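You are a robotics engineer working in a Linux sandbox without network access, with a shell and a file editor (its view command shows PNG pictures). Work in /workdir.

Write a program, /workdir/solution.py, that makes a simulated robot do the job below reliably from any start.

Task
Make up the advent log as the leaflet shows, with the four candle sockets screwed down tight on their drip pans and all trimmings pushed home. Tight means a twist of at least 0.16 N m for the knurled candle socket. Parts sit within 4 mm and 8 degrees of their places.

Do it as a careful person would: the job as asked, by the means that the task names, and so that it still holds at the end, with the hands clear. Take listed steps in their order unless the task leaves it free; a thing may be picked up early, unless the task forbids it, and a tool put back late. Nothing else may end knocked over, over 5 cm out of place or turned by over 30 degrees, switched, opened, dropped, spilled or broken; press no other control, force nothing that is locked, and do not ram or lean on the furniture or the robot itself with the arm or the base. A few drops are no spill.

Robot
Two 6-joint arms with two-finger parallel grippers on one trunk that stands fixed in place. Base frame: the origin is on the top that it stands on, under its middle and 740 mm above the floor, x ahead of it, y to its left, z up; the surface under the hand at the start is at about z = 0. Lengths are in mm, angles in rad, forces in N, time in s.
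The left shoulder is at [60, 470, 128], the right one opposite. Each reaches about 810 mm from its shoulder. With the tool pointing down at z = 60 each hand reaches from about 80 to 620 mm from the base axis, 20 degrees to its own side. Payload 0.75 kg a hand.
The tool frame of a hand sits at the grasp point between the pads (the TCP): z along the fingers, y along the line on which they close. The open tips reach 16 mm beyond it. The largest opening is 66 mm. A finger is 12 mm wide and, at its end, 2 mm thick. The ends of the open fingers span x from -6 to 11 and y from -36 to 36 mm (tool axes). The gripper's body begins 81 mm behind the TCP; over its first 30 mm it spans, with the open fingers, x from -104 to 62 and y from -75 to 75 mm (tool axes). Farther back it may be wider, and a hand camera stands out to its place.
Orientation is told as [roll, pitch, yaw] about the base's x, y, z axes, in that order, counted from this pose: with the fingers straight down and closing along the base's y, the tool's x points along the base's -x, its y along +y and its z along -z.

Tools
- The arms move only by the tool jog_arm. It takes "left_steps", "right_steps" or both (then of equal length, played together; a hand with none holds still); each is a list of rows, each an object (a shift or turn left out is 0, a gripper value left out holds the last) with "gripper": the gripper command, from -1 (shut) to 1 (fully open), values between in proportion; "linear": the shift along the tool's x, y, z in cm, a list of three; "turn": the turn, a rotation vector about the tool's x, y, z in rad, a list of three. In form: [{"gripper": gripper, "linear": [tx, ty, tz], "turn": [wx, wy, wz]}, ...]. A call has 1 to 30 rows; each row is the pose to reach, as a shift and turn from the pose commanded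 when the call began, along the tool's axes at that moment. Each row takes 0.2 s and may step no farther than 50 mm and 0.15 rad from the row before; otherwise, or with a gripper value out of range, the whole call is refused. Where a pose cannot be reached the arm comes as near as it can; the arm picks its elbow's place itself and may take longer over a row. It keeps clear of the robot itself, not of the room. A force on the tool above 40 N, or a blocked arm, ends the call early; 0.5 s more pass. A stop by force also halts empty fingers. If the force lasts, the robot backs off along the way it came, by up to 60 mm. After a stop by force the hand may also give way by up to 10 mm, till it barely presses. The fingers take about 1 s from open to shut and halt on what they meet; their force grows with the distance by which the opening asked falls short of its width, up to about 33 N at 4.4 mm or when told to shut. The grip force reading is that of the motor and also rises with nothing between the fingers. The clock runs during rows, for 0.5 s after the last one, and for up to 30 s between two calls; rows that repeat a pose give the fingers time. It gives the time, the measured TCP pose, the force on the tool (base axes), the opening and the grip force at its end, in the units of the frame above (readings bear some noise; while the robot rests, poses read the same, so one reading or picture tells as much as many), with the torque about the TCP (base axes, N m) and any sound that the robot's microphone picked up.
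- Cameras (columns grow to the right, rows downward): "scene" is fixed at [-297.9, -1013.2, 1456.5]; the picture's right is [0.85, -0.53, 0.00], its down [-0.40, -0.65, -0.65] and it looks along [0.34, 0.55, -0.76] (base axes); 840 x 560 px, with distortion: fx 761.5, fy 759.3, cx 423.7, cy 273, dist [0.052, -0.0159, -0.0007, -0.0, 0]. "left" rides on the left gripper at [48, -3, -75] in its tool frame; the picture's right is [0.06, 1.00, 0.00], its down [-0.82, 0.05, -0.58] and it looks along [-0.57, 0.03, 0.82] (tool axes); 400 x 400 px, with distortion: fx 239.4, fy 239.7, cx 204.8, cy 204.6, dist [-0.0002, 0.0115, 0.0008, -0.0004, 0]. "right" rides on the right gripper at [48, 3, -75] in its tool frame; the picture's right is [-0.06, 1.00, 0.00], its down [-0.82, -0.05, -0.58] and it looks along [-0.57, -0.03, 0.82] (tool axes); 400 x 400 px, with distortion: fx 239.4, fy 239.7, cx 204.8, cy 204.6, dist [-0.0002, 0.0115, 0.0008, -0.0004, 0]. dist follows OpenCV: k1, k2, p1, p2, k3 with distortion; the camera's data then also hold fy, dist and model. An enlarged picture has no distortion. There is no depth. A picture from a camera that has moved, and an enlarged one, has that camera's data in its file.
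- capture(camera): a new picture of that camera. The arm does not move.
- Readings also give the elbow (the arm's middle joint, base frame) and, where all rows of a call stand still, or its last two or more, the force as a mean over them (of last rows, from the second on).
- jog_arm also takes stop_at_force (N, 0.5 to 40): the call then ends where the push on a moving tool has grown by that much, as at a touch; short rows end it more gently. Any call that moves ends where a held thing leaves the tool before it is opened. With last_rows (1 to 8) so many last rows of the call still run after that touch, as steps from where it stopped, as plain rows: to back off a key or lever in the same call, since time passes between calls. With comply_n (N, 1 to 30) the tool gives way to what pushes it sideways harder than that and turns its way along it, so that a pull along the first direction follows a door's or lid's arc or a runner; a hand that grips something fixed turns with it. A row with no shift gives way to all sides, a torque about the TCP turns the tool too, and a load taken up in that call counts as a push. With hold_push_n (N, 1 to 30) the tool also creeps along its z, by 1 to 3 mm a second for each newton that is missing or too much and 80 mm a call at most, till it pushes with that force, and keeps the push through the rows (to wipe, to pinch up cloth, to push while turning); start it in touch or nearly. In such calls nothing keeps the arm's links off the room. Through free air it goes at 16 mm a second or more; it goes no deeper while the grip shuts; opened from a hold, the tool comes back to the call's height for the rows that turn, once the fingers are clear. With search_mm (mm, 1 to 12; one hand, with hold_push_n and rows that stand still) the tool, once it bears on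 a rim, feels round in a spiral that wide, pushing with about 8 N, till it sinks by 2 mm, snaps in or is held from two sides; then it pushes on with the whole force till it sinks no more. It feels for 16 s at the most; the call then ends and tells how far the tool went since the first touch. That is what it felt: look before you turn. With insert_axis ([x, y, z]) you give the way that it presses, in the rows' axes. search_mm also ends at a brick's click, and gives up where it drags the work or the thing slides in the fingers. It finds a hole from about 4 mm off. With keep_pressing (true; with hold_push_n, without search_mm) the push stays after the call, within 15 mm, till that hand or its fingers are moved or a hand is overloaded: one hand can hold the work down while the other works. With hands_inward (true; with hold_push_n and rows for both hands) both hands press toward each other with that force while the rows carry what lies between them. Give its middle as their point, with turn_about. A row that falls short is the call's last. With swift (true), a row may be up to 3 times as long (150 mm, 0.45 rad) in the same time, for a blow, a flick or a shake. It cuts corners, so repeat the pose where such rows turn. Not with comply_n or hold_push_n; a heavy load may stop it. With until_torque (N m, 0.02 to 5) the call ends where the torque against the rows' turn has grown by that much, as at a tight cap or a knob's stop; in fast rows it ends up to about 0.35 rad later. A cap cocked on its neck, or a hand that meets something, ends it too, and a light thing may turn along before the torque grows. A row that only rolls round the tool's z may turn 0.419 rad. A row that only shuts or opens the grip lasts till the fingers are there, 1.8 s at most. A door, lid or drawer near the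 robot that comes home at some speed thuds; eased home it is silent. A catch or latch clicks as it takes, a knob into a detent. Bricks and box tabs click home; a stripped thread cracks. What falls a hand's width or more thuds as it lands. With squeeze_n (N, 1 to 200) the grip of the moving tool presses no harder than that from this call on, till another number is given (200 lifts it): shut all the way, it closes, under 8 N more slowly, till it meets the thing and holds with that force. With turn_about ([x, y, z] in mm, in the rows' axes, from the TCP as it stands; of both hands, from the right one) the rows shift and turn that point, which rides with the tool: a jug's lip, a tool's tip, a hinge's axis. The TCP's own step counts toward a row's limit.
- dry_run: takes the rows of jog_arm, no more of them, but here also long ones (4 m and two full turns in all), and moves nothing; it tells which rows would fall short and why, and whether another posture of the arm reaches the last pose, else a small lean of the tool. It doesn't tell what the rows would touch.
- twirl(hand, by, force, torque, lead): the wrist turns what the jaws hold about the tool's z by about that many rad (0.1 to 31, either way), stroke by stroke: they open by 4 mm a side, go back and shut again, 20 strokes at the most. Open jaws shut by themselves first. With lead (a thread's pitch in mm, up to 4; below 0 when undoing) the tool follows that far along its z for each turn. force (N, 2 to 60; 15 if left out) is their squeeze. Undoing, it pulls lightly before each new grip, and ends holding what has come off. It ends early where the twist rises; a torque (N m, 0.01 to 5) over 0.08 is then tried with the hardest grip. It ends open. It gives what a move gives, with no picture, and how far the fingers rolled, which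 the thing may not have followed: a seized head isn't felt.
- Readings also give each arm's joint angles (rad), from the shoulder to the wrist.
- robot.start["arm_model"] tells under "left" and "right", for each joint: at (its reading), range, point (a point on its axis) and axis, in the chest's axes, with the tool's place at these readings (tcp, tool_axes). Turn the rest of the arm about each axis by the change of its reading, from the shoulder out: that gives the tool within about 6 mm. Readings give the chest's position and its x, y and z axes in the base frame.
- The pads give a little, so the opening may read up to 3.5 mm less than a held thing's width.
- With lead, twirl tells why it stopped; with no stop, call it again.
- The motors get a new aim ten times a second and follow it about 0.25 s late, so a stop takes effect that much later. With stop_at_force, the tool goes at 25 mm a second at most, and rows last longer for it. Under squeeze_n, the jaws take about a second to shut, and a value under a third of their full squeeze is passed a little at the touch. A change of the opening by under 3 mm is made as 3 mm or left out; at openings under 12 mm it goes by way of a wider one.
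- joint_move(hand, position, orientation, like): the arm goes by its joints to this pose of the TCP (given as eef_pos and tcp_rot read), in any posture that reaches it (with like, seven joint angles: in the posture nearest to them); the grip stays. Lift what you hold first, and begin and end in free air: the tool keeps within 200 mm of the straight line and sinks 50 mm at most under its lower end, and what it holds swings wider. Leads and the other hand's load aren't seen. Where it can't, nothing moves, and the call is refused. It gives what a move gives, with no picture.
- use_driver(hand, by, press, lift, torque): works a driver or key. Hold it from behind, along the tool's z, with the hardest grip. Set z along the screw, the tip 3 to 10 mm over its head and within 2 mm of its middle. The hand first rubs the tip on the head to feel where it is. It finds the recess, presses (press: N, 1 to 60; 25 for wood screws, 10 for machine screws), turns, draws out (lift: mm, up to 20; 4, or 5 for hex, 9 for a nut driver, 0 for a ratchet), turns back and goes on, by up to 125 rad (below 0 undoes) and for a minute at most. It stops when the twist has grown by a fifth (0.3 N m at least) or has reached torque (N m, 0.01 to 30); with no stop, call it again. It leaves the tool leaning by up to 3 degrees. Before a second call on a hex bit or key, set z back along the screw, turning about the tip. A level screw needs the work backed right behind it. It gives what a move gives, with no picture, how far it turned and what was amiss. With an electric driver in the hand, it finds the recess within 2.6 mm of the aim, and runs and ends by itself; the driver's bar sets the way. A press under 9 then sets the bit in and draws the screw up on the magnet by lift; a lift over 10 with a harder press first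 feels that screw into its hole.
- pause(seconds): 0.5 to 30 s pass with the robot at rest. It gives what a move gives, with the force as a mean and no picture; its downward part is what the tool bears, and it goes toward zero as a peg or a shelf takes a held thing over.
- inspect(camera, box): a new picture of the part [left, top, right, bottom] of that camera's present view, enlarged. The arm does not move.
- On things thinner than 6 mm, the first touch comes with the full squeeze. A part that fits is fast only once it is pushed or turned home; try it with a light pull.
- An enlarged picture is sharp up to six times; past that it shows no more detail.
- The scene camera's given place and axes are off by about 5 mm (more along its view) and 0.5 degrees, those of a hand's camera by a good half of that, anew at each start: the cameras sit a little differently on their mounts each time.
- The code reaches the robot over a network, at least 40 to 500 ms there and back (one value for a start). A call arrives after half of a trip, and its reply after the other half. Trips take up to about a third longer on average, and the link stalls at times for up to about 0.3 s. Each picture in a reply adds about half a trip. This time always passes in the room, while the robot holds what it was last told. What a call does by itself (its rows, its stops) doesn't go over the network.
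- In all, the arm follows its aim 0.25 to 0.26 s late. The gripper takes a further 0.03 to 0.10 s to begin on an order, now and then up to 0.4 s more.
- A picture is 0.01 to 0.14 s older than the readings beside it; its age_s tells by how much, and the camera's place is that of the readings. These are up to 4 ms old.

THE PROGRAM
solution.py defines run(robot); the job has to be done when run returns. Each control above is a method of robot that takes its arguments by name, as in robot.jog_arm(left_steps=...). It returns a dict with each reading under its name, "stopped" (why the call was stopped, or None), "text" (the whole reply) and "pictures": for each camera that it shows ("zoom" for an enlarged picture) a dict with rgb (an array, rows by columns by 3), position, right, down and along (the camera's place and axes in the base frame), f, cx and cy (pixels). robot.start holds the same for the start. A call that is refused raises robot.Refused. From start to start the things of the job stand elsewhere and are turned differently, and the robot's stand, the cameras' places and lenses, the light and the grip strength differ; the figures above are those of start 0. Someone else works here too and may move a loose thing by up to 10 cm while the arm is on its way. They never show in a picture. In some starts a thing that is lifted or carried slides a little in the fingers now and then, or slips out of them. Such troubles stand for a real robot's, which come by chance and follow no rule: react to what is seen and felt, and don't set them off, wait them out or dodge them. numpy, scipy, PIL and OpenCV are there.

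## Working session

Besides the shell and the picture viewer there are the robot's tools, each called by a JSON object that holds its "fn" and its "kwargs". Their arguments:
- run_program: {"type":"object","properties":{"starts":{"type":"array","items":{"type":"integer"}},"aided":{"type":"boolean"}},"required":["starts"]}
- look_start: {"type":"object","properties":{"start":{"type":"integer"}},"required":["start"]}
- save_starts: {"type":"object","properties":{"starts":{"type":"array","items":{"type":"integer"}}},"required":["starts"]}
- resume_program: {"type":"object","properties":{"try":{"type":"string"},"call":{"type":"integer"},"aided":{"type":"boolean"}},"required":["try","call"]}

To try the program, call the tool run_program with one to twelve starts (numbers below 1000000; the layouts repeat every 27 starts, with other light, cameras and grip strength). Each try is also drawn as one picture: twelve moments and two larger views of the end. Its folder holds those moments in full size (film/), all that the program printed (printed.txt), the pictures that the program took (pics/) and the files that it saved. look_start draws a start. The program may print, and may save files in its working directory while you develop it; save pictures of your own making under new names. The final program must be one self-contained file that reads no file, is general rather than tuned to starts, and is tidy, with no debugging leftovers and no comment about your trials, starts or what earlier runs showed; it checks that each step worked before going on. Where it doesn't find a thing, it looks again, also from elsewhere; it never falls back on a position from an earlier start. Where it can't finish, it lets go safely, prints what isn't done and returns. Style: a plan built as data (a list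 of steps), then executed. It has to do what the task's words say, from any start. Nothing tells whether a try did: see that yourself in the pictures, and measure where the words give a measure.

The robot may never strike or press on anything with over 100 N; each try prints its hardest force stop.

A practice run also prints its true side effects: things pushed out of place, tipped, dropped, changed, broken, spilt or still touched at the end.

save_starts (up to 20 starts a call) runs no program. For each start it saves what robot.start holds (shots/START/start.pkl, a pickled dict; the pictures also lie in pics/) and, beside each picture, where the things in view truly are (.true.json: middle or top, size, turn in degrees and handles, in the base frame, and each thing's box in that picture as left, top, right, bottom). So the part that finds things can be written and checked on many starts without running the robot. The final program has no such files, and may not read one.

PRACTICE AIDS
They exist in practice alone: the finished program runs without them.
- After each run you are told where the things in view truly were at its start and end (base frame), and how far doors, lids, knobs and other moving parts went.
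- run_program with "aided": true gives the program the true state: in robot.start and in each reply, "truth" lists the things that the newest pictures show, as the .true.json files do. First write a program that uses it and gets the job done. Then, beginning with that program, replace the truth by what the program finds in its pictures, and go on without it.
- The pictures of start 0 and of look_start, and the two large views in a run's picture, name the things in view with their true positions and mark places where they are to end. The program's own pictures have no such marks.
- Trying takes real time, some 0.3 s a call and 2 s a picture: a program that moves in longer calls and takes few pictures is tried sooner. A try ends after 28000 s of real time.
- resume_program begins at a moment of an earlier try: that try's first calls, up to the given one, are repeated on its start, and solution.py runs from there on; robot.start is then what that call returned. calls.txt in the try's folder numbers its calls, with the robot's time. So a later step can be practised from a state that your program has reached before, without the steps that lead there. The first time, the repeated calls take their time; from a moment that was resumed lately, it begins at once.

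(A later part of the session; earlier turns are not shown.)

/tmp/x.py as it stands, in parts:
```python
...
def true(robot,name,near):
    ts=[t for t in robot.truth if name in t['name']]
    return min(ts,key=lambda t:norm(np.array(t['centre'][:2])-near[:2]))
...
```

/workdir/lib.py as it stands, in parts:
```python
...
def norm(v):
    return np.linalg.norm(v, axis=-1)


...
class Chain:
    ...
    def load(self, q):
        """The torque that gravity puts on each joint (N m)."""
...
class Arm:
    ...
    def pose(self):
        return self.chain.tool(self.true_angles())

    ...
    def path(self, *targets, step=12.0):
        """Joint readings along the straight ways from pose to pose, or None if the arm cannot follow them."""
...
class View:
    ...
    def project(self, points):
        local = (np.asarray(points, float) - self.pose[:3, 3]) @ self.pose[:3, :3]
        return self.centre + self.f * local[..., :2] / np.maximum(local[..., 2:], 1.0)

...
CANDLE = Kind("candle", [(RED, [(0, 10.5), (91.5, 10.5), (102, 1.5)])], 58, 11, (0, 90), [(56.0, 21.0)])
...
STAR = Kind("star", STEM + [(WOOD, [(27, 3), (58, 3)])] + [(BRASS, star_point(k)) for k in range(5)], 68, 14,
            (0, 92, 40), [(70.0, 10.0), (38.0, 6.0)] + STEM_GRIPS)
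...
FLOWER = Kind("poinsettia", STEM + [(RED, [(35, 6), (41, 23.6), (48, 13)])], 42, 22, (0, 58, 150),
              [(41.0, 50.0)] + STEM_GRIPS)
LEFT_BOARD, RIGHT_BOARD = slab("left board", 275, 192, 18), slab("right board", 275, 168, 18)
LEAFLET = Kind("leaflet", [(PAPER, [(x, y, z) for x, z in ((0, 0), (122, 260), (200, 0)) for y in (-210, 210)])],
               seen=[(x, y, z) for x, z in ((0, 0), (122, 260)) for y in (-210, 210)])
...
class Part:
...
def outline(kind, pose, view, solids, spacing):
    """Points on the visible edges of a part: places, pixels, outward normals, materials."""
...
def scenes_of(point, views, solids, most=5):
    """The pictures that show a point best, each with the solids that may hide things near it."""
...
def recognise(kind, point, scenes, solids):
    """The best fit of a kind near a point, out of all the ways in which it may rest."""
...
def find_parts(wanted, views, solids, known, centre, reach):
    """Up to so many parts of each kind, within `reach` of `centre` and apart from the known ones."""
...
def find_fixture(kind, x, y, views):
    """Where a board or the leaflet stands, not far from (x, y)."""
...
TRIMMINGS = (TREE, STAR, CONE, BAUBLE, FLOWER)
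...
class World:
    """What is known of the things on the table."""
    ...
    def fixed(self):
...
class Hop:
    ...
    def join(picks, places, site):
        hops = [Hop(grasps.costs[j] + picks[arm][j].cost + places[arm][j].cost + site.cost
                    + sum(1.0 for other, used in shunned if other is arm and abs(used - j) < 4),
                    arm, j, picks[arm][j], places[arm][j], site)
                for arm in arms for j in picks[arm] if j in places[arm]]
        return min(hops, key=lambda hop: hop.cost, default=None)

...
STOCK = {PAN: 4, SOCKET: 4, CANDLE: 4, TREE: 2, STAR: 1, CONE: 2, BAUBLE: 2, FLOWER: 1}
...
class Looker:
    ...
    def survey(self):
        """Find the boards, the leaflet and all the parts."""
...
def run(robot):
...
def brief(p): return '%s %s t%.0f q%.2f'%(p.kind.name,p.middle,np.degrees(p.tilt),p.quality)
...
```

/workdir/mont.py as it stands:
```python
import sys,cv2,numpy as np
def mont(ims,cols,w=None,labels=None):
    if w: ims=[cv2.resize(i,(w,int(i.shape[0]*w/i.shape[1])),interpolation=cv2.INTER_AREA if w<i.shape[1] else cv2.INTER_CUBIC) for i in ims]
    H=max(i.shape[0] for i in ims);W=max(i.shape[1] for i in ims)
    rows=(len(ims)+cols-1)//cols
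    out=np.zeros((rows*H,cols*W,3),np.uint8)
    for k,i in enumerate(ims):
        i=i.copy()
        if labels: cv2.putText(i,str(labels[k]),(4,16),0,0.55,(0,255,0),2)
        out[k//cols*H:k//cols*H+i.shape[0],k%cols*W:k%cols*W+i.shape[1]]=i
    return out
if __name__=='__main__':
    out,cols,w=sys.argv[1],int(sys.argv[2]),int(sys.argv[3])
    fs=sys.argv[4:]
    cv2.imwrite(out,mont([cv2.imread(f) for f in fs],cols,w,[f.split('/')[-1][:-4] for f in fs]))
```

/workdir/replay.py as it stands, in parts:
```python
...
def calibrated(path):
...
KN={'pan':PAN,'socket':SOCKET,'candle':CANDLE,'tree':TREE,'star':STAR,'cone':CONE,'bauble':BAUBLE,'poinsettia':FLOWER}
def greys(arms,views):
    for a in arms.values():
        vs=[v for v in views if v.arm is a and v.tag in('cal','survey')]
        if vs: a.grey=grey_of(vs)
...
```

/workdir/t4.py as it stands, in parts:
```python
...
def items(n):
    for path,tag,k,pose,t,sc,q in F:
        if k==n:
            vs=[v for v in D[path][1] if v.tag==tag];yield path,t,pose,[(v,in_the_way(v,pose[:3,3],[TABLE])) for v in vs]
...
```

View /workdir/v/a.png

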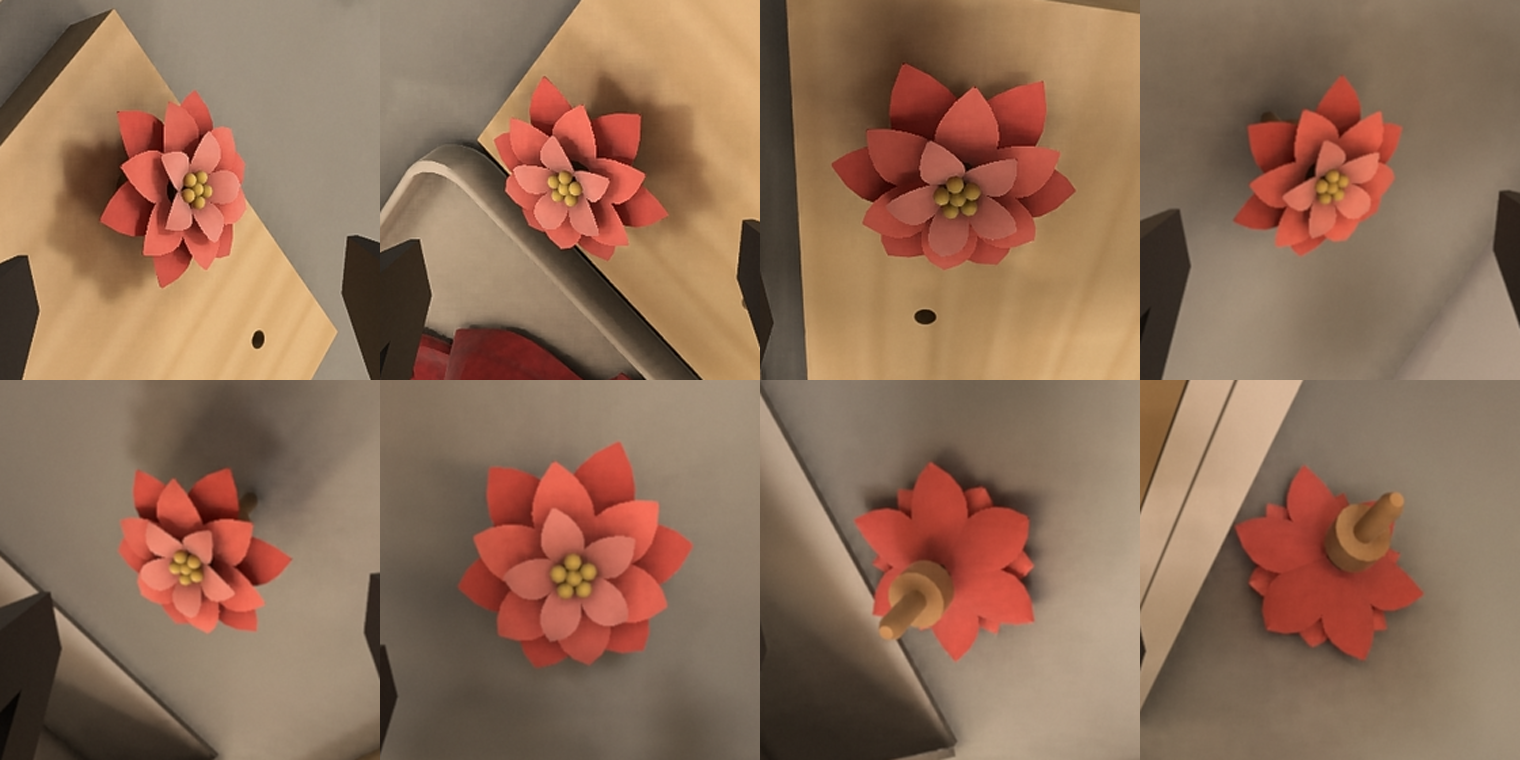

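```bash
cd /workdir && for s in 0 2 4 7 9 11; do echo == $s; awk '/JOB/{f=0} /JOB poinsettia/{f=1} f' runs/021_start$s/log.txt | awk '/ sight/{s=$(NF-3)" "$(NF-2)" "$(NF-1)" "$NF} /hop/{h=$4" p"$6" w"$8} /grip miss/{for(i=1;i<=NF;i++) if($i=="gap") g=$(i+1); print $1,s,h,"gap",g}' | head -16; done; python3 - <<'EOF'
import json,glob
for f in glob.glob('shots/4/*.true.json')+glob.glob('shots/4/pics/*.true.json'):
    for t in json.load(open(f)) if isinstance(json.load(open(f)),list) else json.load(open(f)).get('things',[]):
        if 'poins' in str(t): print(t)
EOF
```

```text
== 0
1206 -366.3 44.1] t0 q0.33 right p0 w50 gap 23.8
1294 -375.7 25.8] t55 q0.34 right p60 w50 gap 0.0
1310 -375.5 26.1] t54 q0.34 right p-75 w50 gap 24.5
1336 -371.2 25.5] t55 q0.34 right p-68 w50 gap 0.0
1452 -371.9 25.4] t55 q0.34 right p-68 w50 gap 0.0
1468 -371.3 25.5] t56 q0.34 right p-82 w50 gap 25.2
1484 -371.6 25.3] t55 q0.34 right p-60 w50 gap 0.0
1500 -382.4 24.6] t57 q0.31 right p60 w50 gap 0.0
== 2
1364 -335. 43.1] t0 q0.33 right p0 w50 gap 31.3
1380 -335.8 42.8] t0 q0.33 right p-15 w50 gap 31.3
1396 43. ] t0 q0.32 right p7 w50 gap 28.8
== 4
1085 50. ] t0 q0.36 right p-15 w50 gap 24.8
1101 -307.7 50.7] t0 q0.36 right p15 w50 gap 27.6
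1117 -308.2 50.8] t0 q0.36 right p-7 w50 gap 26.4
1133 -309.4 50.8] t0 q0.37 right p30 w50 gap 25.4
1149 -310.3 50.8] t0 q0.36 right p-30 w50 gap 25.1
1165 -311.8 50.7] t0 q0.36 right p-15 w50 gap 23.9
1181 -313.6 50.7] t0 q0.36 right p15 w50 gap 24.5
1197 -314.2 50.5] t0 q0.36 right p-7 w50 gap 23.9
1311 -312.7 49.5] t0 q0.37 right p-15 w50 gap 23.6
1327 -313.6 50.6] t0 q0.36 right p15 w50 gap 25.1
1343 -314.2 50.4] t0 q0.35 right p-7 w50 gap 25.1
1359 -315. 50.8] t0 q0.36 right p30 w50 gap 25.7
1375 -314.9 50.5] t0 q0.35 right p-30 w50 gap 25.1
1391 -317.7 50.9] t0 q0.36 right p-15 w50 gap 23.9
1407 -318.8 50.7] t0 q0.36 right p15 w50 gap 25.4
1423 -319.4 50.7] t0 q0.35 right p-7 w50 gap 23.9
== 7
1757 -318.7 44.1] t0 q0.29 right p0 w50 gap 23.4
1785 -335.2 25.6] t56 q0.29 right p30 w50 gap 0.0
1801 -335.1 25.7] t56 q0.29 right p30 w50 gap 0.0
1817 -335. 25.5] t57 q0.28 right p45 w50 gap 24.5
1833 -335.6 24.8] t57 q0.30 right p60 w50 gap 23.4
1849 -336.5 25.1] t57 q0.31 right p-68 w50 gap 21.7
1865 -336.4 24.8] t58 q0.31 right p-82 w50 gap 23.1
2471 -337.3 23.7] t57 q0.33 right p30 w50 gap 0.0
2487 -337.6 25.1] t57 q0.31 right p53 w50 gap 22.4
2503 25. ] t57 q0.31 right p60 w50 gap 22.6
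2519 -338.9 24.8] t58 q0.29 right p-68 w50 gap 22.9
2535 -339.4 25.3] t57 q0.30 right p38 w50 gap 23.5
2551 -340.8 25.5] t57 q0.30 right p-82 w50 gap 23.3
2567 -341.8 25.5] t57 q0.29 right p-60 w50 gap 23.6
2583 -332. 25.5] t57 q0.30 right p22 w50 gap 0.0
== 9
1709 -364.4 44.2] t0 q0.30 right p0 w50 gap 25.2
1725 44. ] t0 q0.29 right p-15 w50 gap 26.5
== 11
1870 -350.8 49.7] t0 q0.35 right p0 w50 gap 31.5
1886 -352.6 49.9] t0 q0.34 right p-15 w50 gap 32.8
1902 -352.5 49.9] t0 q0.34 right p15 w50 gap 29.8
1918 -353.2 49.8] t0 q0.34 right p22 w50 gap 32.5
1934 50. ] t0 q0.34 right p-30 w50 gap 28.5
1950 -352.2 49.9] t0 q0.34 right p30 w50 gap 31.5
1966 -354.3 49.9] t0 q0.34 right p0 w50 gap 27.2
1982 50. ] t0 q0.34 right p-15 w50 gap 33.0
2930 -355. 49.8] t0 q0.34 right p0 w50 gap 27.0
2946 -355.2 49.9] t0 q0.34 right p-15 w50 gap 28.2
2962 -354.3 49.7] t0 q0.34 right p15 w50 gap 28.0
2978 -355.9 50.1] t0 q0.35 right p22 w50 gap 27.8
2994 -355.8 49.9] t0 q0.34 right p-30 w50 gap 29.5
3010 -356.9 49.9] t0 q0.35 right p30 w50 gap 30.2
3026 -357.6 49.9] t0 q0.34 right p0 w50 gap 28.0
3042 -357.8 49.9] t0 q0.35 right p-15 w50 gap 28.0
{'name': 'poinsettia pick', 'centre': [262.0, -305.0, 31.0], 'size': [52.0, 52.0, 49.0], 'yaw': -90.0, 'tilt': 0, 'foot_top_z': [6.0, 55.0], 'box': [540, 390, 577, 426]}
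{'name': 'poinsettia pick', 'centre': [262.0, -305.0, 31.0], 'size': [52.0, 52.0, 49.0], 'yaw': -90.0, 'tilt': 0, 'foot_top_z': [6.0, 55.0]}
{'name': 'poinsettia pick', 'centre': [262.0, -305.0, 31.0], 'size': [52.0, 52.0, 49.0], 'yaw': -90.0, 'tilt': 0, 'foot_top_z': [6.0, 55.0]}
```

```bash
cd /workdir && grep -h "found" runs/021_start7/log.txt | head -30 | cut -c1-100; awk '/JOB socket/{f=1} /JOB tree/{f=0} f' runs/021_start7/log.txt | grep -v "reg\|stroke\|  over\|roll stop" | cut -c1-170 | head -60
```

```text
94 113s  found candle [255.4 415.7  62.8] t0 q0.48
94 113s  found bauble [ 650.6 -251.4   22.6] t11 q0.45
94 113s  found pine cone [ 397.8 -351.1   52.9] t0 q0.42
94 113s  found pine cone [217.5   6.9  44.9] t0 q0.41
94 113s  found candle [323.  416.5  62.3] t0 q0.35
94 113s  found bauble [ 249.6 -108.9   15.3] t73 q0.33
94 113s  found drip pan [179.7 370.4   7. ] t7 q0.33
94 113s  found socket [491.9 111.6   9.9] t16 q0.32
94 113s  found tree [ 585.4 -386.7   12.9] t107 q0.32
94 113s  found drip pan [236.  197.8   7.5] t9 q0.32
94 113s  found poinsettia [ 208.4 -318.4   44.3] t7 q0.31
94 113s  found drip pan [256.1 293.3  24.3] t0 q0.31
94 113s  found socket [548.1 326.   13.6] t86 q0.31
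94 113s  found candle [391.  417.   62.4] t0 q0.29
94 113s  found tree [ 525.1 -156.5   11.7] t104 q0.29
94 113s  found drip pan [545.4 403.4   6.3] t0 q0.29
94 113s  found candle [457.7 417.7  66.6] t0 q0.28
94 113s  found socket [170.7 301.   13.7] t85 q0.26
94 113s  found socket [ 566.9 -267.6   -2.5] t16 q0.23
94 113s  found star [222.5 514.9   2. ] t8 q0.11
325 515s  found socket [ 570.5 -265.9   -1.9] t16 q0.22
337 528s  found socket [ 570.1 -265.1   -1.3] t11 q0.22
349 541s  found socket [ 569.1 -266.9   13.7] t91 q0.16
361 553s  found socket [ 568.6 -267.1   -1.4] t18 q0.23
373 565s  found socket [ 567.7 -266.4   -2.5] t12 q0.22
385 577s  found socket [ 568.1 -266.1   -3.4] t9 q0.23
398 593s  found socket [ 568.1 -264.9   -2.5] t0 q0.21
410 606s  found socket [ 567.9 -264.    -1.8] t10 q0.21
427 631s REFUSED joint_move it found no way there; nothing moved
552 884s REFUSED joint_move it found no way there; nothing moved
312 497s JOB socket 6.7 -150.0
317 506s  sight socket [ 566.9 -267.6   -2.5] t16 q0.23 -> socket [ 568.1 -266.7    3.9] t75 q0.21
325 515s  found socket [ 570.5 -265.9   -1.9] t16 q0.22
329 519s  sight socket [ 570.5 -265.9   -1.9] t16 q0.22 -> socket [ 567.4 -265.    -2.6] t7 q0.17
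337 528s  found socket [ 570.1 -265.1   -1.3] t11 q0.22
341 532s  sight socket [ 570.1 -265.1   -1.3] t11 q0.22 -> socket [ 571.7 -264.3   -3.2] t16 q0.17
349 541s  found socket [ 569.1 -266.9   13.7] t91 q0.16
353 545s  sight socket [ 569.1 -266.9   13.7] t91 q0.16 -> socket [ 569.6 -267.5    7.9] t98 q0.14
361 553s  found socket [ 568.6 -267.1   -1.4] t18 q0.23
365 557s  sight socket [ 568.6 -267.1   -1.4] t18 q0.23 -> socket [ 568.2 -264.7   -3.6] t0 q0.17
373 565s  found socket [ 567.7 -266.4   -2.5] t12 q0.22
377 569s  sight socket [ 567.7 -266.4   -2.5] t12 q0.22 -> socket [ 568.7 -264.7   -4.2] t0 q0.16
385 577s  found socket [ 568.1 -266.1   -3.4] t9 q0.23
390 583s  sight socket [ 568.1 -266.1   -3.4] t9 q0.23 -> socket [ 568.3 -265.4    3.9] t80 q0.25
398 593s  found socket [ 568.1 -264.9   -2.5] t0 q0.21
402 597s  sight socket [ 568.1 -264.9   -2.5] t0 q0.21 -> socket [ 568.3 -264.8   -3.8] t0 q0.17
410 606s  found socket [ 567.9 -264.    -1.8] t10 q0.21
410 606s JOB socket 6.7 -50.0
415 616s  sight socket [491.9 111.6   9.9] t16 q0.32 -> socket [492.3 109.   13.6] t90 q0.56
415 616s  hop left pitch -82 w 27 cost 1.1 [320.  -11.6  36. ] 0.0 
419 620s   pre [-0.1 -0.1 -0.2] q 0.61 bias -0.5
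423 626s   grip miss [1.  0.5 0.4] gap 24.8 of 27.4 F [-5.3  4.7  0.5]
424 628s   lifted [-0.5  0.4 24.1] gap 24.8 F [-1.9  2.4 -5.6]
427 631s REFUSED joint_move it found no way there; nothing moved
435 648s   observe socket [318.6 -10.4  66.1] t4 q0.46 foot change [-1.8  3.2 -1.5] axis change 4.0 at [-2.2  2.5  9.2]
449 672s  sight socket [320.  -11.6  57. ] t0 q0.56 -> socket [320.2 -13.8  57.6] t0 q0.56
449 672s  hop right pitch 0 w 27 cost 0.2 [380.9 -36.   38.3] 0.0 final
453 676s   pre [ 1.1  0.8 -0.3] q 0.40 bias 0.5
457 682s   grip miss [ 0.3 -0.3  0.9] gap 26.6 of 27.4 F [-0.7 -1.8 -0.2]
458 684s   lifted [ 0.3  0.5 25.5] gap 26.6 F [-0.3  1.8 -5.3]
468 697s   observe socket [381.3 -36.9  83.2] t2 q0.40 foot change [-1.3 -0.8 -0.3] axis change 1.6 at [-0.3 -0.9 13.9]
472 711s   probe [0. 0. 0.] [ 0.   0.5 -4. ] F [ -7.5 -10.   -1.9] gap 26.5
476 714s   observe socket [380.7 -35.9  67.9] t4 q0.28 foot change [0.6 0.6 0.9] axis change 3.9 at [ 0.7  1.5 -1.4]
483 723s   observe socket [381.4 -33.6  81.9] t3 q0.41 foot change [-0.6 -0.7  0.1] axis change 5.0 at [ 1.6  2.  12.6]
490 744s   probe [0. 0. 0.] [-0.2  0.5 -6.3] F [ -9.6 -13.   -2.1] gap 26.2
498 756s   observe socket [380.7 -37.   63.4] t2 q0.38 foot change [-0.6 -2.5 -0.4] axis change 1.9 at [-0.6 -1.5 -5.9]
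527 845s   tighten [ 1.  16.1 30.1 30.  31. ] [-0.1 -0.1 -0. ] gap 26.2 
535 855s  sight socket [380.9 -36.   59.3] t0 q0.56 -> socket [381.4 -35.4  59.5] t0 q0.36
535 855s  home? [0.5 0.6 0.2] tilt 0.0
535 855s JOB socket 6.7 50.0
540 864s  sight socket [548.1 326.   13.6] t86 q0.31 -> socket [548.7 326.   12.4] t90 q0.55
540 864s  hop left pitch -82 w 27 cost 1.3 [319.1  88.4  35.8] 0.0 
544 872s   pre [-0.1  0.   0.3] q 0.60 bias -1.5
548 878s   grip miss [-0.2  0.1  0.3] gap 26.1 of 27.4 F [ 4.9 -2.8 -0.6]
549 881s   lifted [ 0.5 -0.3 24.3] gap 26.1 F [-2.9  1.1 -6.9]
552 884s REFUSED joint_move it found no way there; nothing moved
561 902s   observe socket [318.3  86.9  69. ] t2 q0.48 foot change [-1.1  1.6 -1.6] axis change 1.5 at [-1.  -1.  12.2]
572 922s  sight socket [319.1  88.4  56.8] t0 q0.55 -> socket [320.8  88.4  57.1] t0 q0.49
572 922s  hop left pitch 0 w 27 cost 0.2 [380.   64.   38.1] 0.0 final
576 926s   pre [ 0.9 -0.8 -0.4] q 0.42 bias -0.0
580 932s   grip miss [ 0.6  0.1 -0.9] gap 26.1 of 27.4 F [-2.1  1.9  0.4]
581 934s   lifted [ 0.5  0.3 24.5] gap 26.1 F [-2.   1.7 -6. ]
591 947s   observe socket [380.4  66.1  82.2] t3 q0.40 foot change [-0.8  0.3  0.2] axis change 3.3 at [-0.8  2.1 13.1]
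594 958s   probe [0. 0. 0.] [ 0.4 -0.1 -7.1] F [ 10.  -13.7  -0.8] gap 26.1
599 964s   observe socket [379.9  63.1  62.6] t2 q0.36 foot change [ 0.3 -0.8  0.9] axis change 2.5 at [ 0.7 -0.8 -6.5]
633 1055s   tighten [ 8.3 16.5 17.4 17.  20.1 25.9 20.7 25.5 26.3 27.8 28.5 35.6] [ 0.1 -0.2 -0.1] gap 26.1 
641 1066s  sight socket [380.   64.   59.1] t0 q0.49 -> socket [379.8  64.2  59.6] t0 q0.33
641 1066s  home? [-0.3  0.2  0.4] tilt 0.0
641 1066s JOB socket 6.7 150.0
645 1070s  sight socket [170.7 301.   13.7] t85 q0.26 -> socket [171.5 300.7  12.9] t89 q0.46
```

```bash
cd /workdir && cat replay.py; cat src/e2_fit.py; ls runs | wc -l; du -sh runs
```

```text
"dev: rebuild arms and views from a recording"
import pickle,sys
from lib import *
from mont import mont
np.set_printoptions(precision=2,suppress=True,linewidth=200)
class Fake:
    def __init__(s,start): s.start=start
def load(path):
    start,log=pickle.load(open(path+'/rec.pkl','rb'))
    rb=Fake(start);arms={n:Arm(rb,n) for n in SIDES};views=[]
    for name,k,r,tag,n in log:
        for a in arms.values():
            if a.name+'_joint angles' in r: a.read(r)
        if name=='inspect' and k['camera'] in arms:
            a=arms[k['camera']];v=View(r['pictures']['zoom'],a);v.tag=tag;v.n=n;v.reply=a.reply;v.pic=r['pictures']['zoom'];v.box=k['box'];views.append(v)
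    return start,log,arms,views
def calibrated(path):
    import os
    start,log,arms,views=load(path);c=Calibration(arms.values());f=path+'/cal.pkl'
    if os.path.exists(f): c.values=pickle.load(open(f,'rb'));c.use(c.values)
    else:
        for v in views:
            if v.tag=='cal': v.place();c.add(v)
        solve=c.solve;c.solve=lambda:0
        for v in views:
            if v.tag=='survey': v.place();c.add(v)
        solve();pickle.dump(c.values,open(f,'wb'))
    for v in views: v.place()
    return start,log,arms,views,c
KN={'pan':PAN,'socket':SOCKET,'candle':CANDLE,'tree':TREE,'star':STAR,'cone':CONE,'bauble':BAUBLE,'poinsettia':FLOWER}
def greys(arms,views):
    for a in arms.values():
        vs=[v for v in views if v.arm is a and v.tag in('cal','survey')]
        if vs: a.grey=grey_of(vs)
def draw(v,parts,solids=(),col=(0,255,0)):
    im=np.ascontiguousarray(v.rgb[...,::-1])
    for p in parts:
        for u in outline(p.kind,p.pose,v,in_the_way(v,p.middle,solids),1.5)[1]: cv2.circle(im,np.round(u*8).astype(int),7,col,-1,cv2.LINE_AA,3)
    return im
class Tape:
    "feeds recorded replies back, in order"
    class Refused(Exception): pass
    def __init__(s,path): s.start,s.log=pickle.load(open(path+'/rec.pkl','rb'));s.i=0;s.tag=None;s.truth=s.start.get('truth')
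    def __getattr__(s,name):
        def f(**k):
            e=s.log[s.i];s.i+=1;assert e[0]==name,(e[0],name,s.i);s.truth=e[2].get('truth',s.truth);return e[2]
        return f


# ------------------------------------------------------------------- seeing

def ramp(values, low, high):
    return np.clip((values - low) / (high - low), 0, 1)


def blur(image, sigma):
    return cv2.GaussianBlur(image, (0, 0), max(sigma, 0.3))


def grey_of(views):
    """The colour cast of a camera, from the grey table top in its pictures."""
    logs = np.log(np.concatenate([view.rgb[:140:4, ::4].reshape(-1, 3) for view in views]) + 4.0)
    ratios = -np.diff(logs[(logs.min(1) > 4.2) & (logs.max(1) < 5.4)], axis=1)
    ratios = ratios[(ratios[:, 1] < np.percentile(ratios[:, 1], 15) + 0.12) & (ratios[:, 0] < 0.4)]
    return np.median(ratios, 0)


def tints(logs, view):
    """Red over green, and green over blue, without the camera's cast."""
    return np.moveaxis(-np.diff(logs, axis=2) - view.arm.grey, 2, 0).astype("f")


def roughness(grey, scale):
    """Texture that runs both ways, so that plain edges do not count."""
    down, across = np.gradient(blur(grey, 0.45 * scale) * max(scale, 1))
    xx, yy, xy = (blur(product, max(2.2 * scale, 1.6)) for product in (across ** 2, down ** 2, across * down))
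    return np.sqrt(np.maximum((xx + yy) / 2 - np.hypot((xx - yy) / 2, xy), 0)) / np.clip(scale / 1.3, 0.55, 1)


def materials(view, distance):
    """For each pixel: its tones, and how much it looks like each material."""
    if view.maps is None:
        scale = float(view.f / distance)
        rgb = blur(view.rgb.astype("f"), max(0.6, 0.15 * scale))
        logs, soft = np.log(rgb + 6), np.log(blur(rgb, 0.8 * scale) + 6)
        (warm, yellow), (soft_warm, soft_yellow) = tints(logs, view), tints(soft, view)
        gleam = cv2.morphologyEx(logs[..., 1], cv2.MORPH_TOPHAT, disc(3 * scale + 2))
        brass = np.maximum.reduce([ramp(yellow, 0.48, 0.72), ramp(rgb[..., 1], 236, 248),
                                   ramp(yellow - 1.5 * warm, 0.2, 0.35) * ramp(rgb[..., 0], 170, 220),
                                   ramp(gleam, 0.1, 0.25) * ramp(rgb[..., 1], 140, 180)])
        red = ramp(warm - yellow, 0.1, 0.28) * ramp(warm, 0.15, 0.3)
        green = ramp(-soft_warm, 0.03, 0.16)
        scales = (ramp(roughness(logs[..., 1], scale), 0.04, 0.085) * (1 - ramp(soft_yellow, 0.2, 0.36))
                  * (1 - blur(red, 0.8 * scale)) * (1 - green) * (1 - ramp(soft[..., 1], 4.9, 5.2)))
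        scales = cv2.erode(blur(ramp(scales, 0.1, 0.7).astype("f"), 0.8 * scale), disc(14 * scale))
        scales = cv2.dilate(scales, disc(11.5 * scale))
        wood = ramp(yellow, 0.1, 0.2) * ramp(warm, 0.04, 0.11) * (1 - ramp(yellow, 0.7, 0.9)) * (1 - red)
        paper = (1 - ramp(yellow, 0.12, 0.25)) * ramp(logs[..., 1], 4.6, 5.0)
        tones = np.dstack([logs.mean(2), 2.5 * warm, 2.5 * yellow])
        view.maps = tones, [layer.astype("f") for layer in (brass, red, green, scales, wood, wood, paper, wood)]
    return view.maps


def circle_points(kind, pose, view, spacing):
    """Points on those edges of a dish that show: places, normals in the picture, materials."""
    eye, found = apply(inverse(pose), view.pose[:3, 3]), []
    for height, radius, half, material in kind.circles:
        points = rings([(height, radius)], int(2 * np.pi * radius / spacing) + 12)
        facing = np.sum(points[:, :2] * (eye - points)[:, :2], 1)
        shows = half * facing >= 0
        if material == CREASE and height < kind.height and half != NEAR:
            rim = points + (eye - points) * (kind.height - height) / max(eye[2] - height, 1.0)
            shows &= norm(rim[:, :2]) < norm(kind.corners[:, :2]).max() - 2
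        pixels = view.project(apply(pose, points))
        normals = unit((np.roll(pixels, -1, 0) - np.roll(pixels, 1, 0))[:, ::-1] * (-1, 1))
        found.append((apply(pose, points[shows]), normals[shows], np.full(shows.sum(), material)))
    return [np.concatenate(column) for column in zip(*found)]


def silhouette_points(kind, pose, view, spacing):
    """Points on the outlines of a part's pieces that its other pieces leave free."""
    eye = apply(inverse(pose), view.pose[:3, 3])
    step = spacing * view.f / norm(eye - kind.middle)
    hulls, found = [], []
    for piece in kind.pieces:
        places = apply(pose, piece)
        pixels = view.project(places)
        order = cv2.convexHull(pixels.astype("f"), returnPoints=False)[:, 0]
        order = np.r_[order, order[0]]
        edges = np.diff(pixels[order], axis=0)
        run = np.r_[0, np.cumsum(norm(edges))]
        count = int(np.clip(run[-1] / step, 3, 400))
        at = (np.arange(count) + 0.5) * run[-1] / count
        edge = np.searchsorted(run, at) - 1
        share = ((at - run[edge]) / (run[edge + 1] - run[edge]))[:, None]
        normals = unit(edges[:, ::-1] * (1, -1))
        hulls.append((normals, np.sum(normals * pixels[order[:-1]], 1)))
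        found.append((places[order[edge]] * (1 - share) + places[order[edge + 1]] * share, normals[edge]))
    owner = np.repeat(np.arange(len(found)), [len(places) for places, _ in found])
    places, normals = (np.concatenate(column) for column in zip(*found))
    pixels, material = view.project(places), np.array(kind.materials)[owner]
    seen = np.ones(len(places), bool)
    for j, (sides, offsets) in enumerate(hulls):
        inside = ((pixels + normals * 0.5 * step / spacing) @ sides.T < offsets).all(1) & (owner != j)
        low, high = kind.pieces[j][:, 2].min(), kind.pieces[j][:, 2].max()
        nearer = np.where(owner < j, eye[2] > low, eye[2] < high)
        seen &= ~(inside & (nearer | (material == kind.materials[j])))
    return places[seen], normals[seen], material[seen]


def outline(kind, pose, view, solids, spacing):
    """Points on the visible edges of a part: places, pixels, outward normals, materials."""
    places, normals, material = (circle_points if kind.circles else silhouette_points)(kind, pose, view, spacing)
    pixels = view.project(places)
    seen = np.all((pixels > 2) & (pixels < len(view.rgb) - 3), 1)
    if seen.any():
        seen[seen] = ~hidden(places[seen], view.pose[:3, 3], solids, -0.5)
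    return places[seen], pixels[seen], normals[seen], material[seen]


def edge_evidence(view, distance, pixels, normals, material, reach):
    """For each outline point: how far out along its normal the best edge lies (mm), and how good it is."""
    tones, layers = materials(view, distance)
    scale, step = view.f / distance, reach / 8
    narrow, middling, wide = (int(np.clip(round(max(mm, px / scale) / step), least, 24))
                              for mm, px, least in ((0.7, 1.3, 2), (1.5, 2.5, 3), (3.0, 3.5, 4)))
    offsets = (np.arange(-8 - wide, 8 + wide) + 0.5) * step
    lines = (pixels[:, None] + normals[:, None] * offsets[:, None] * scale).astype("f")
    samples = np.zeros(lines.shape[:2] + (4,), "f")
    samples[..., 1:] = cv2.remap(tones, lines, None, cv2.INTER_LINEAR, borderMode=cv2.BORDER_REPLICATE)
    for m in np.unique(material):
        samples[material == m, :, 0] = cv2.remap(layers[m], lines[material == m], None, cv2.INTER_LINEAR)
    total = np.cumsum(np.concatenate([0 * samples[:, :1], samples], 1), 1)

    def mean(width):
        return (total[:, wide + width:wide + width + 17] - total[:, wide:wide + 17]) / width

    inner, outer = ramp(mean(-wide)[..., 0], 0.15, 0.7), mean(middling)[..., 0]
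    contrast = norm((mean(narrow) - mean(-narrow))[..., 1:])
    contrast = np.where((material == SCALES)[:, None], 0.6, contrast / (contrast + 0.3))
    plain = np.isin(material, (WOOD, PAPER))[:, None]
    evidence = inner * np.where(plain, 0.2 * (1 - outer) + 0.8 * contrast, (1 - 0.7 * outer) * (0.4 + 0.7 * contrast))
    evidence = np.where((material == CREASE)[:, None], contrast - 0.3, evidence - np.where(plain, 0.18, 0.25))
    best = (evidence[:, 1:-1] - 0.1 * (np.arange(-7, 8) / 8) ** 2).argmax(1) + 1
    before, peak, after = (evidence[np.arange(len(best)), best + k] for k in (-1, 0, 1))
    fine = np.clip(0.5 * (after - before) / np.maximum(2 * peak - before - after, 1e-3), -1, 1)
    return (best - 8 + fine) * step, peak


def in_the_way(view, point, solids):
    solids = list(solids) + finger_solids(view.tool, view.gap)
    return [solid for solid in solids if solid.hides(point[None], view.pose[:3, 3], 50.0)[0]]


def fit(part, scenes, reaches, freedom=(8, 8, 8, 0.4, 0.4, 0.4), spacing=2.0, play=0.7, axes=np.eye(3)):
    """Fit a part's outline to pictures; `scenes` pairs each with the solids that may hide the part.

    `freedom` is how far the part may shift along and turn about `axes`, `play` how far each picture may be off (mm).
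    """
    kind, count = part.kind, 6 + 2 * len(scenes)
    centred = frame(position=kind.middle)
    pose, slips = part.pose @ centred, np.zeros((len(scenes), 2))
    anchor, both = pose, np.kron(np.eye(2), axes)
    stiffness = np.diag(1 / np.square(np.r_[freedom, np.repeat(play * np.ones(len(scenes)), 2)]))
    stiffness[:6, :6] = both @ stiffness[:6, :6] @ both.T
    for reach in reaches:
        table = [np.zeros((0, count + 4))]
        for k, (view, solids) in enumerate(scenes):
            places, pixels, normals, material = outline(kind, pose @ inverse(centred), view, solids, spacing)
            if len(places) < 3:
                continue
            local = (places - view.pose[:3, 3]) @ view.pose[:3, :3]
            depth = local[:, 2].mean()
            miss, good = edge_evidence(view, depth, pixels + slips[k] * view.f / depth, normals, material, reach)
            push = np.c_[normals, -np.sum(normals * local[:, :2], 1) / local[:, 2]] @ view.pose[:3, :3].T
            ragged = (material == kind.colour) & (kind in (TREE, CONE, FLOWER))
            table.append(np.c_[push, np.cross(places - pose[:3, 3], push), np.kron(np.eye(len(scenes))[k], normals),
                               miss, good, np.where(ragged, 8.0, 1.0), 0.2 * (material == WOOD)])
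        table = np.concatenate(table)
        rows, (miss, good, rough, doubt) = table[:, :count], table[:, count:].T
        drift = np.r_[pose[:3, 3] - anchor[:3, 3], turn_vector(pose[:3, :3] @ anchor[:3, :3].T), slips.ravel()]
        change = np.zeros(count)
        for tight in (1.0, 0.5, 0.25):
            spread = (tight * reach) ** 2 + 0.1 * rough
            weight = np.maximum(good, 0) * spacing / (spread + (miss - rows @ change) ** 2) / 3
            change = np.linalg.solve((rows.T * weight) @ rows + stiffness, (rows.T * weight) @ miss - stiffness @ drift)
        pose, slips = nudged(pose, change), slips + change[6:].reshape(-1, 2)
    agreement = np.where(good > 0, good / (1 + (miss - rows @ change) ** 2 / rough), good).sum() - doubt.sum()
    return Part(kind, pose @ inverse(centred), agreement * spacing / len(scenes), agreement / (len(good) + 5))
54
6.2G	runs
```

```bash
cd /workdir && nproc && df -h . | tail -1 && cat > sv.py <<'EOF'
"offline survey: sv.py run..."
from replay import *
import lib,os,json
from multiprocessing import Pool
def small(path):
    "cached light version of a recording (survey only)"
    f=path+'/survey.pkl'
    if not os.path.exists(f):
        start,log=pickle.load(open(path+'/rec.pkl','rb'))
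        last=max(i for i,e in enumerate(log) if e[3]=='survey')
        os.makedirs(path+'/s',exist_ok=True);pickle.dump((start,log[:last+1]),open(path+'/s/rec.pkl','wb'));open(f,'w')
    return path+'/s'
def setup(path):
    start,log,arms,views,c=calibrated(small(path))
    views=[v for v in views if v.tag in('cal','survey')]
    greys(arms,views)
    w=World(c.log);y=c.log[1,3]
    f=path+'/fix.pkl'
    if not os.path.exists(f): pickle.dump([find_fixture(kind,x,y+side,views).pose for kind,x,side in ((LEFT_BOARD,364,345),(RIGHT_BOARD,364,-323),(LEAFLET,528,0))],open(f,'wb'))
    w.fixtures={k:Part(k,p) for k,p in zip((LEFT_BOARD,RIGHT_BOARD,LEAFLET),pickle.load(open(f,'rb')))}
    return start,arms,views,w
def truths(s):
    import glob
    T={}
    for f in glob.glob('shots/%d/**/*.true.json'%(s%27),recursive=True):
        for t in json.load(open(f)) if isinstance(json.load(open(f)),list) else json.load(open(f)).get('things',[]): T[tuple(t['centre'])]=t
    return [(K,np.array(t['centre']),t) for t in T.values() for k,K in KN.items() if k in t['name'] and not(k=='candle' and 'socket' in t['name'])]
def one(path):
    start,arms,views,w=setup(path);s=int(path.split('start')[1]);T=truths(s)
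    parts=find_parts(dict(STOCK),views,w.fixed(),[],(400,w.log[1,3]),(350,540))
    out=[]
    for K,c,t in T:
        near=[p for p in parts if p.kind is K and norm((p.middle-c)[:2])<40]
        if not near: out.append('MISS %s %s t%s'%(K.name,c,t.get('tilt')))
    for p in parts:
        if not any(p.kind is K and norm((p.middle-c)[:2])<40 for K,c,t in T): out.append('extra '+brief(p))
    return path+' n=%d/%d '%(len(parts),len(T))+'; '.join(out)
if __name__=='__main__':
    for r in Pool(min(8,len(sys.argv)-1)).imap(one,['runs/'+a for a in sys.argv[1:]]): print(r,flush=True)
EOF
time python3 sv.py 021_start{0,2,4,7,9,11}
```

```text
2
/dev/vda        252G  7.7G   74G  10% /
runs/021_start0 n=20/16 extra socket [426.97 358.98  30.13] t90 q0.52; extra socket [557.13 323.24  11.07] t92 q0.42; extra socket [223.13 214.4    9.92] t93 q0.39; extra socket [190.23 402.46  12.63] t87 q0.33
runs/021_start2 n=20/16 extra socket [435.26 361.33  30.24] t89 q0.49; extra socket [512.37 459.17  10.86] t89 q0.34; extra socket [557.   426.26  10.27] t90 q0.31; extra socket [194.01 468.43  13.01] t93 q0.21
runs/021_start4 n=20/16 extra socket [183.12 428.87  14.98] t115 q0.34; extra socket [558.3  338.36  11.38] t86 q0.34; extra socket [542.11 422.94   9.73] t87 q0.33; extra socket [215.43 550.66  11.89] t92 q0.20
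runs/021_start7 n=19/16 MISS star [ 563. -292.    7.] t92; extra socket [548.1  326.05  10.67] t86 q0.31; extra socket [492.36 109.11  11.25] t90 q0.29; extra candle [457.67 417.62  66.58] t0 q0.27; extra socket [ 567.74 -266.86   -3.02] t10 q0.22
runs/021_start9 n=20/16 MISS star [ 625. -338.    7.] t92; extra socket [512.48 492.86   0.31] t0 q0.25; extra socket [489.58 111.78  11.33] t91 q0.24; extra socket [519.43 440.89   5.32] t15 q0.23; extra socket [ 641.93 -349.92   -5.22] t21 q0.21; extra star [200.93 470.77   6.3 ] t8 q0.16
runs/021_start11 n=19/16 MISS candle [466. 413.  56.] t0; MISS star [ 630. -213.    8.] t90; extra socket [488.05 336.33  28.62] t89 q0.38; extra socket [267.18 146.46   9.63] t88 q0.35; extra candle [ 398.45 -432.18   32.15] t84 q0.34; extra tree [ 205.84 -372.78   12.58] t105 q0.29; extra socket [213.29 453.93  11.02] t88 q0.27
real	2m19.336s
user	4m27.239s
sys	0m3.390s
```

```bash
cd /workdir && cat > /tmp/p.py <<'EOF'
from sv import *
ims=[];names=[]
for run,pt in (('021_start7',(567,-267,6)),('021_start9',(642,-350,6)),('021_start11',(645,-195,6)),('021_start11',(398,-432,30)),('021_start9',(201,471,10))):
    start,arms,views,w=setup('runs/'+run);pt=np.array(pt,float)
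    sc=scenes_of(pt,views,w.fixed());K=CANDLE if pt[2]==30 else STAR
    p=recognise(K,pt,sc,w.fixed());print(run,len(sc),brief(p),p.score,p.axis)
    for v,_ in (sc*4)[:4]:
        u=v.project(pt);r=75*v.f/norm(v.pose[:3,3]-pt);M=np.array([[150/r,0,150-150/r*u[0]],[0,150/r,150-150/r*u[1]]])
        im=cv2.warpAffine(np.ascontiguousarray(v.rgb[...,::-1]),M,(300,300),flags=cv2.INTER_CUBIC)
        for q in outline(p.kind,p.pose,v,[],3)[1]: cv2.circle(im,np.round(M@np.r_[q,1]).astype(int),1,(0,255,0),-1)
        ims.append(im);names.append(run)
cv2.imwrite('v/a.png',mont(ims,4,300,names))
EOF
python3 - < /tmp/p.py
```

```text
021_start7 5 star [ 568.68 -265.17    6.88] t91 q0.13 42.888273169511216 [ 0.29  0.96 -0.02]
021_start9 4 star [ 638.51 -350.22    5.41] t92 q0.17 63.19894363084828 [ 0.67 -0.75 -0.04]
021_start11 5 star [ 648.95 -185.39    8.36] t0 q0.15 0.7733052642070942 [-0.  0.  1.]
021_start11 5 candle [ 413.43 -432.09   40.95] t0 q0.15 5.930617188317639 [ 0. -0.  1.]
021_start9 5 star [200.34 470.96   8.1 ] t10 q0.11 19.059330153339687 [ 0.04 -0.17  0.98]
```

View /workdir/v/a.png

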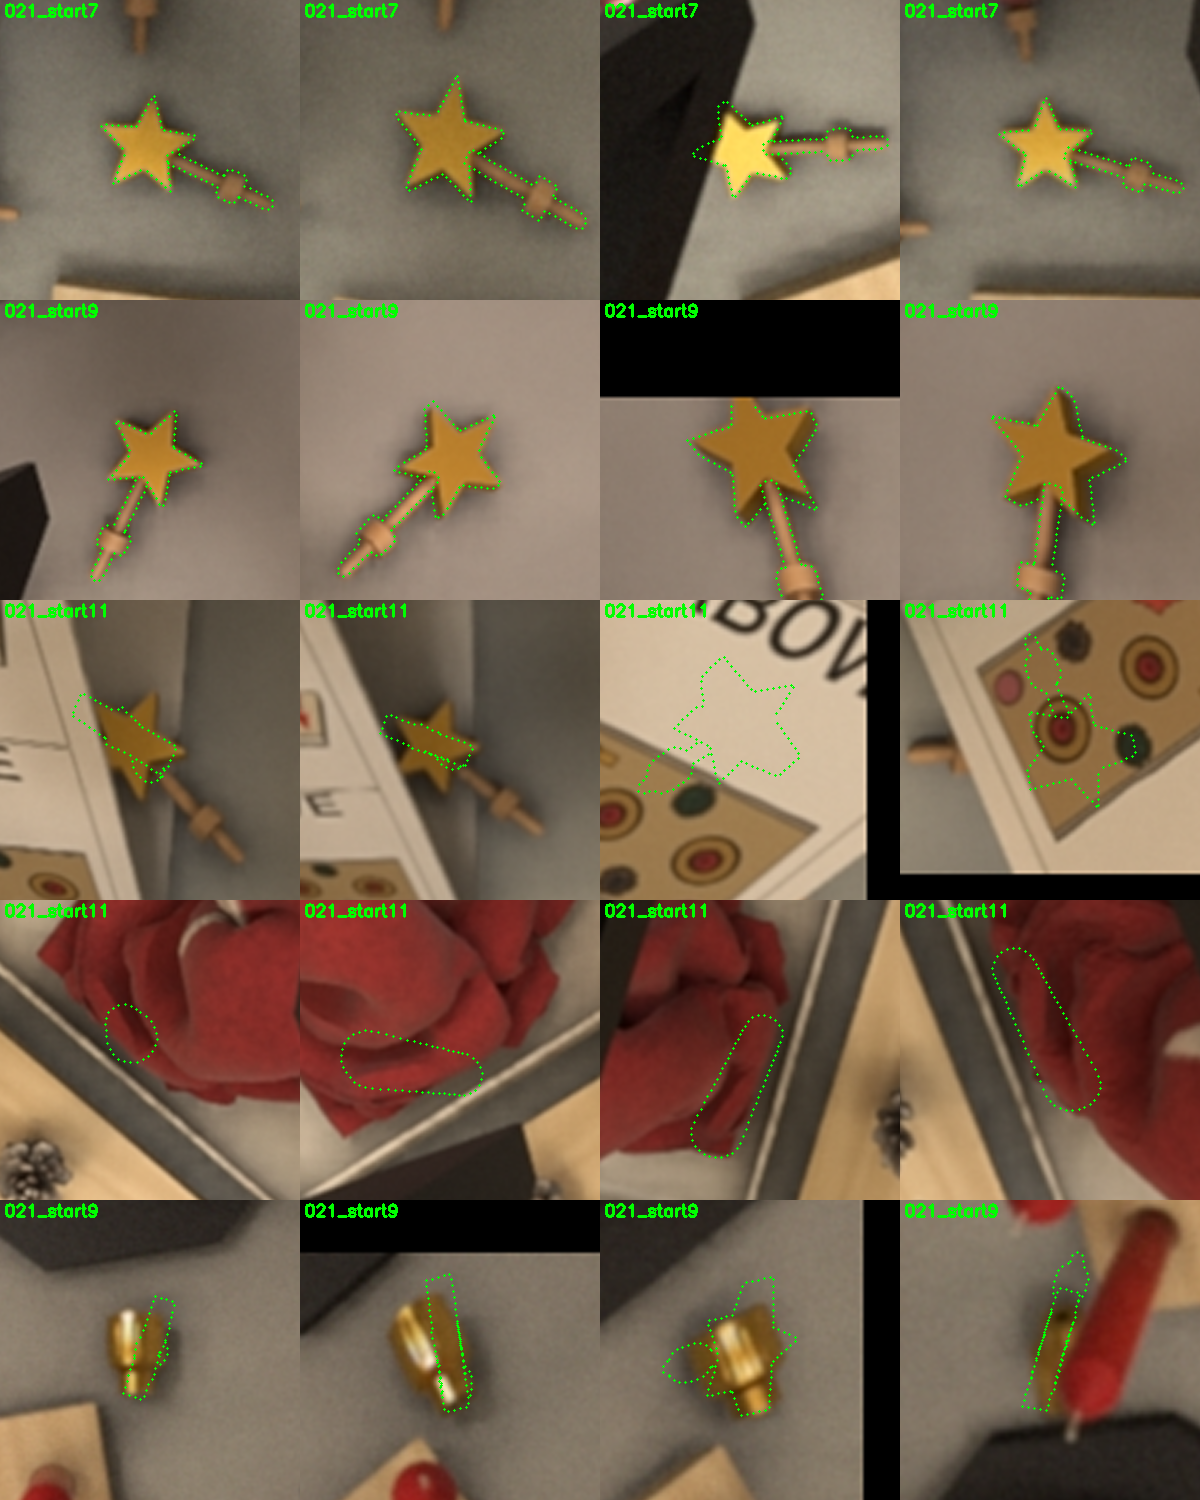

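```bash
cd /workdir && python3 - <<'EOF'
from sv import *
for s in range(27):
    T=truths(s)
    print(s,len(T),' '.join('%s(%d,%d,%d t%s)'%(K.name[:4],*c,t.get('tilt')) for K,c,t in T if K in TRIMMINGS and (c[0]>560 or c[0]<150 or K is FLOWER or (t.get('tilt') and 280<c[0]<470))))
EOF
```

```text
0 16 tree(700,-202,14 t104) star(581,-388,7 t92) baub(419,-219,11 t73) poin(205,-366,25 t0)
1 16 baub(671,-304,11 t73) poin(593,-301,25 t0)
2 16 poin(591,-335,25 t0)
3 16 tree(564,-261,14 t104) star(652,-306,7 t92) poin(262,-355,31 t0)
4 16 tree(441,-158,14 t104) pine(631,-264,34 t0) baub(90,-297,11 t73) poin(262,-305,31 t0)
5 16 tree(385,-211,14 t104) pine(636,-296,34 t0) poin(197,-322,25 t0)
6 16 star(609,-263,7 t92) pine(88,-323,34 t0) poin(262,-355,31 t0)
7 16 tree(590,-397,14 t104) star(563,-292,7 t92) baub(640,-259,11 t73) poin(207,-321,25 t0)
8 16 tree(595,-250,14 t104) star(607,-280,7 t92) poin(183,-347,25 t0)
9 16 star(625,-338,7 t92) pine(604,-255,34 t0) poin(212,-366,25 t0)
10 16 tree(608,-309,14 t105) pine(367,-213,18 t90) poin(262,-355,31 t0)
11 16 star(630,-213,8 t90) poin(262,-355,31 t0)
12 16 tree(601,-382,14 t104) star(443,-206,38 t37) poin(185,-356,25 t0)
13 16 baub(584,-297,11 t73) poin(241,-340,31 t0)
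14 16 pine(108,-332,34 t0) pine(567,-272,34 t0) poin(311,-232,31 t0)
15 16 tree(641,-305,14 t105) pine(371,-214,29 t36) poin(181,-361,25 t0)
16 16 baub(126,-174,11 t73) baub(636,-303,11 t73) poin(98,-338,25 t0)
17 16 tree(417,-204,38 t39) star(651,-368,7 t92) pine(620,-272,34 t0) poin(262,-355,31 t0)
18 16 star(600,-389,7 t92) baub(579,-254,11 t73) poin(72,-337,25 t0)
19 16 tree(564,-258,14 t104) pine(618,-280,34 t0) baub(361,-214,23 t41)
20 16 tree(614,-304,14 t105) tree(370,-214,14 t104) poin(206,-318,15 t58)
21 16 baub(104,-289,11 t73)
22 16 star(603,-335,7 t92) poin(213,-325,25 t0)
23 16 star(637,-245,7 t92) pine(310,-182,40 t1) poin(206,-311,15 t58)
24 16 tree(594,-305,14 t104) star(563,-351,7 t92) pine(334,-213,28 t38) poin(262,-355,31 t0)
25 16 tree(579,-361,14 t104) pine(398,-213,28 t37) poin(139,-355,25 t0)
26 16 tree(592,-219,15 t98) tree(456,-213,14 t104) star(610,-322,7 t92) poin(109,-340,25 t0)
```

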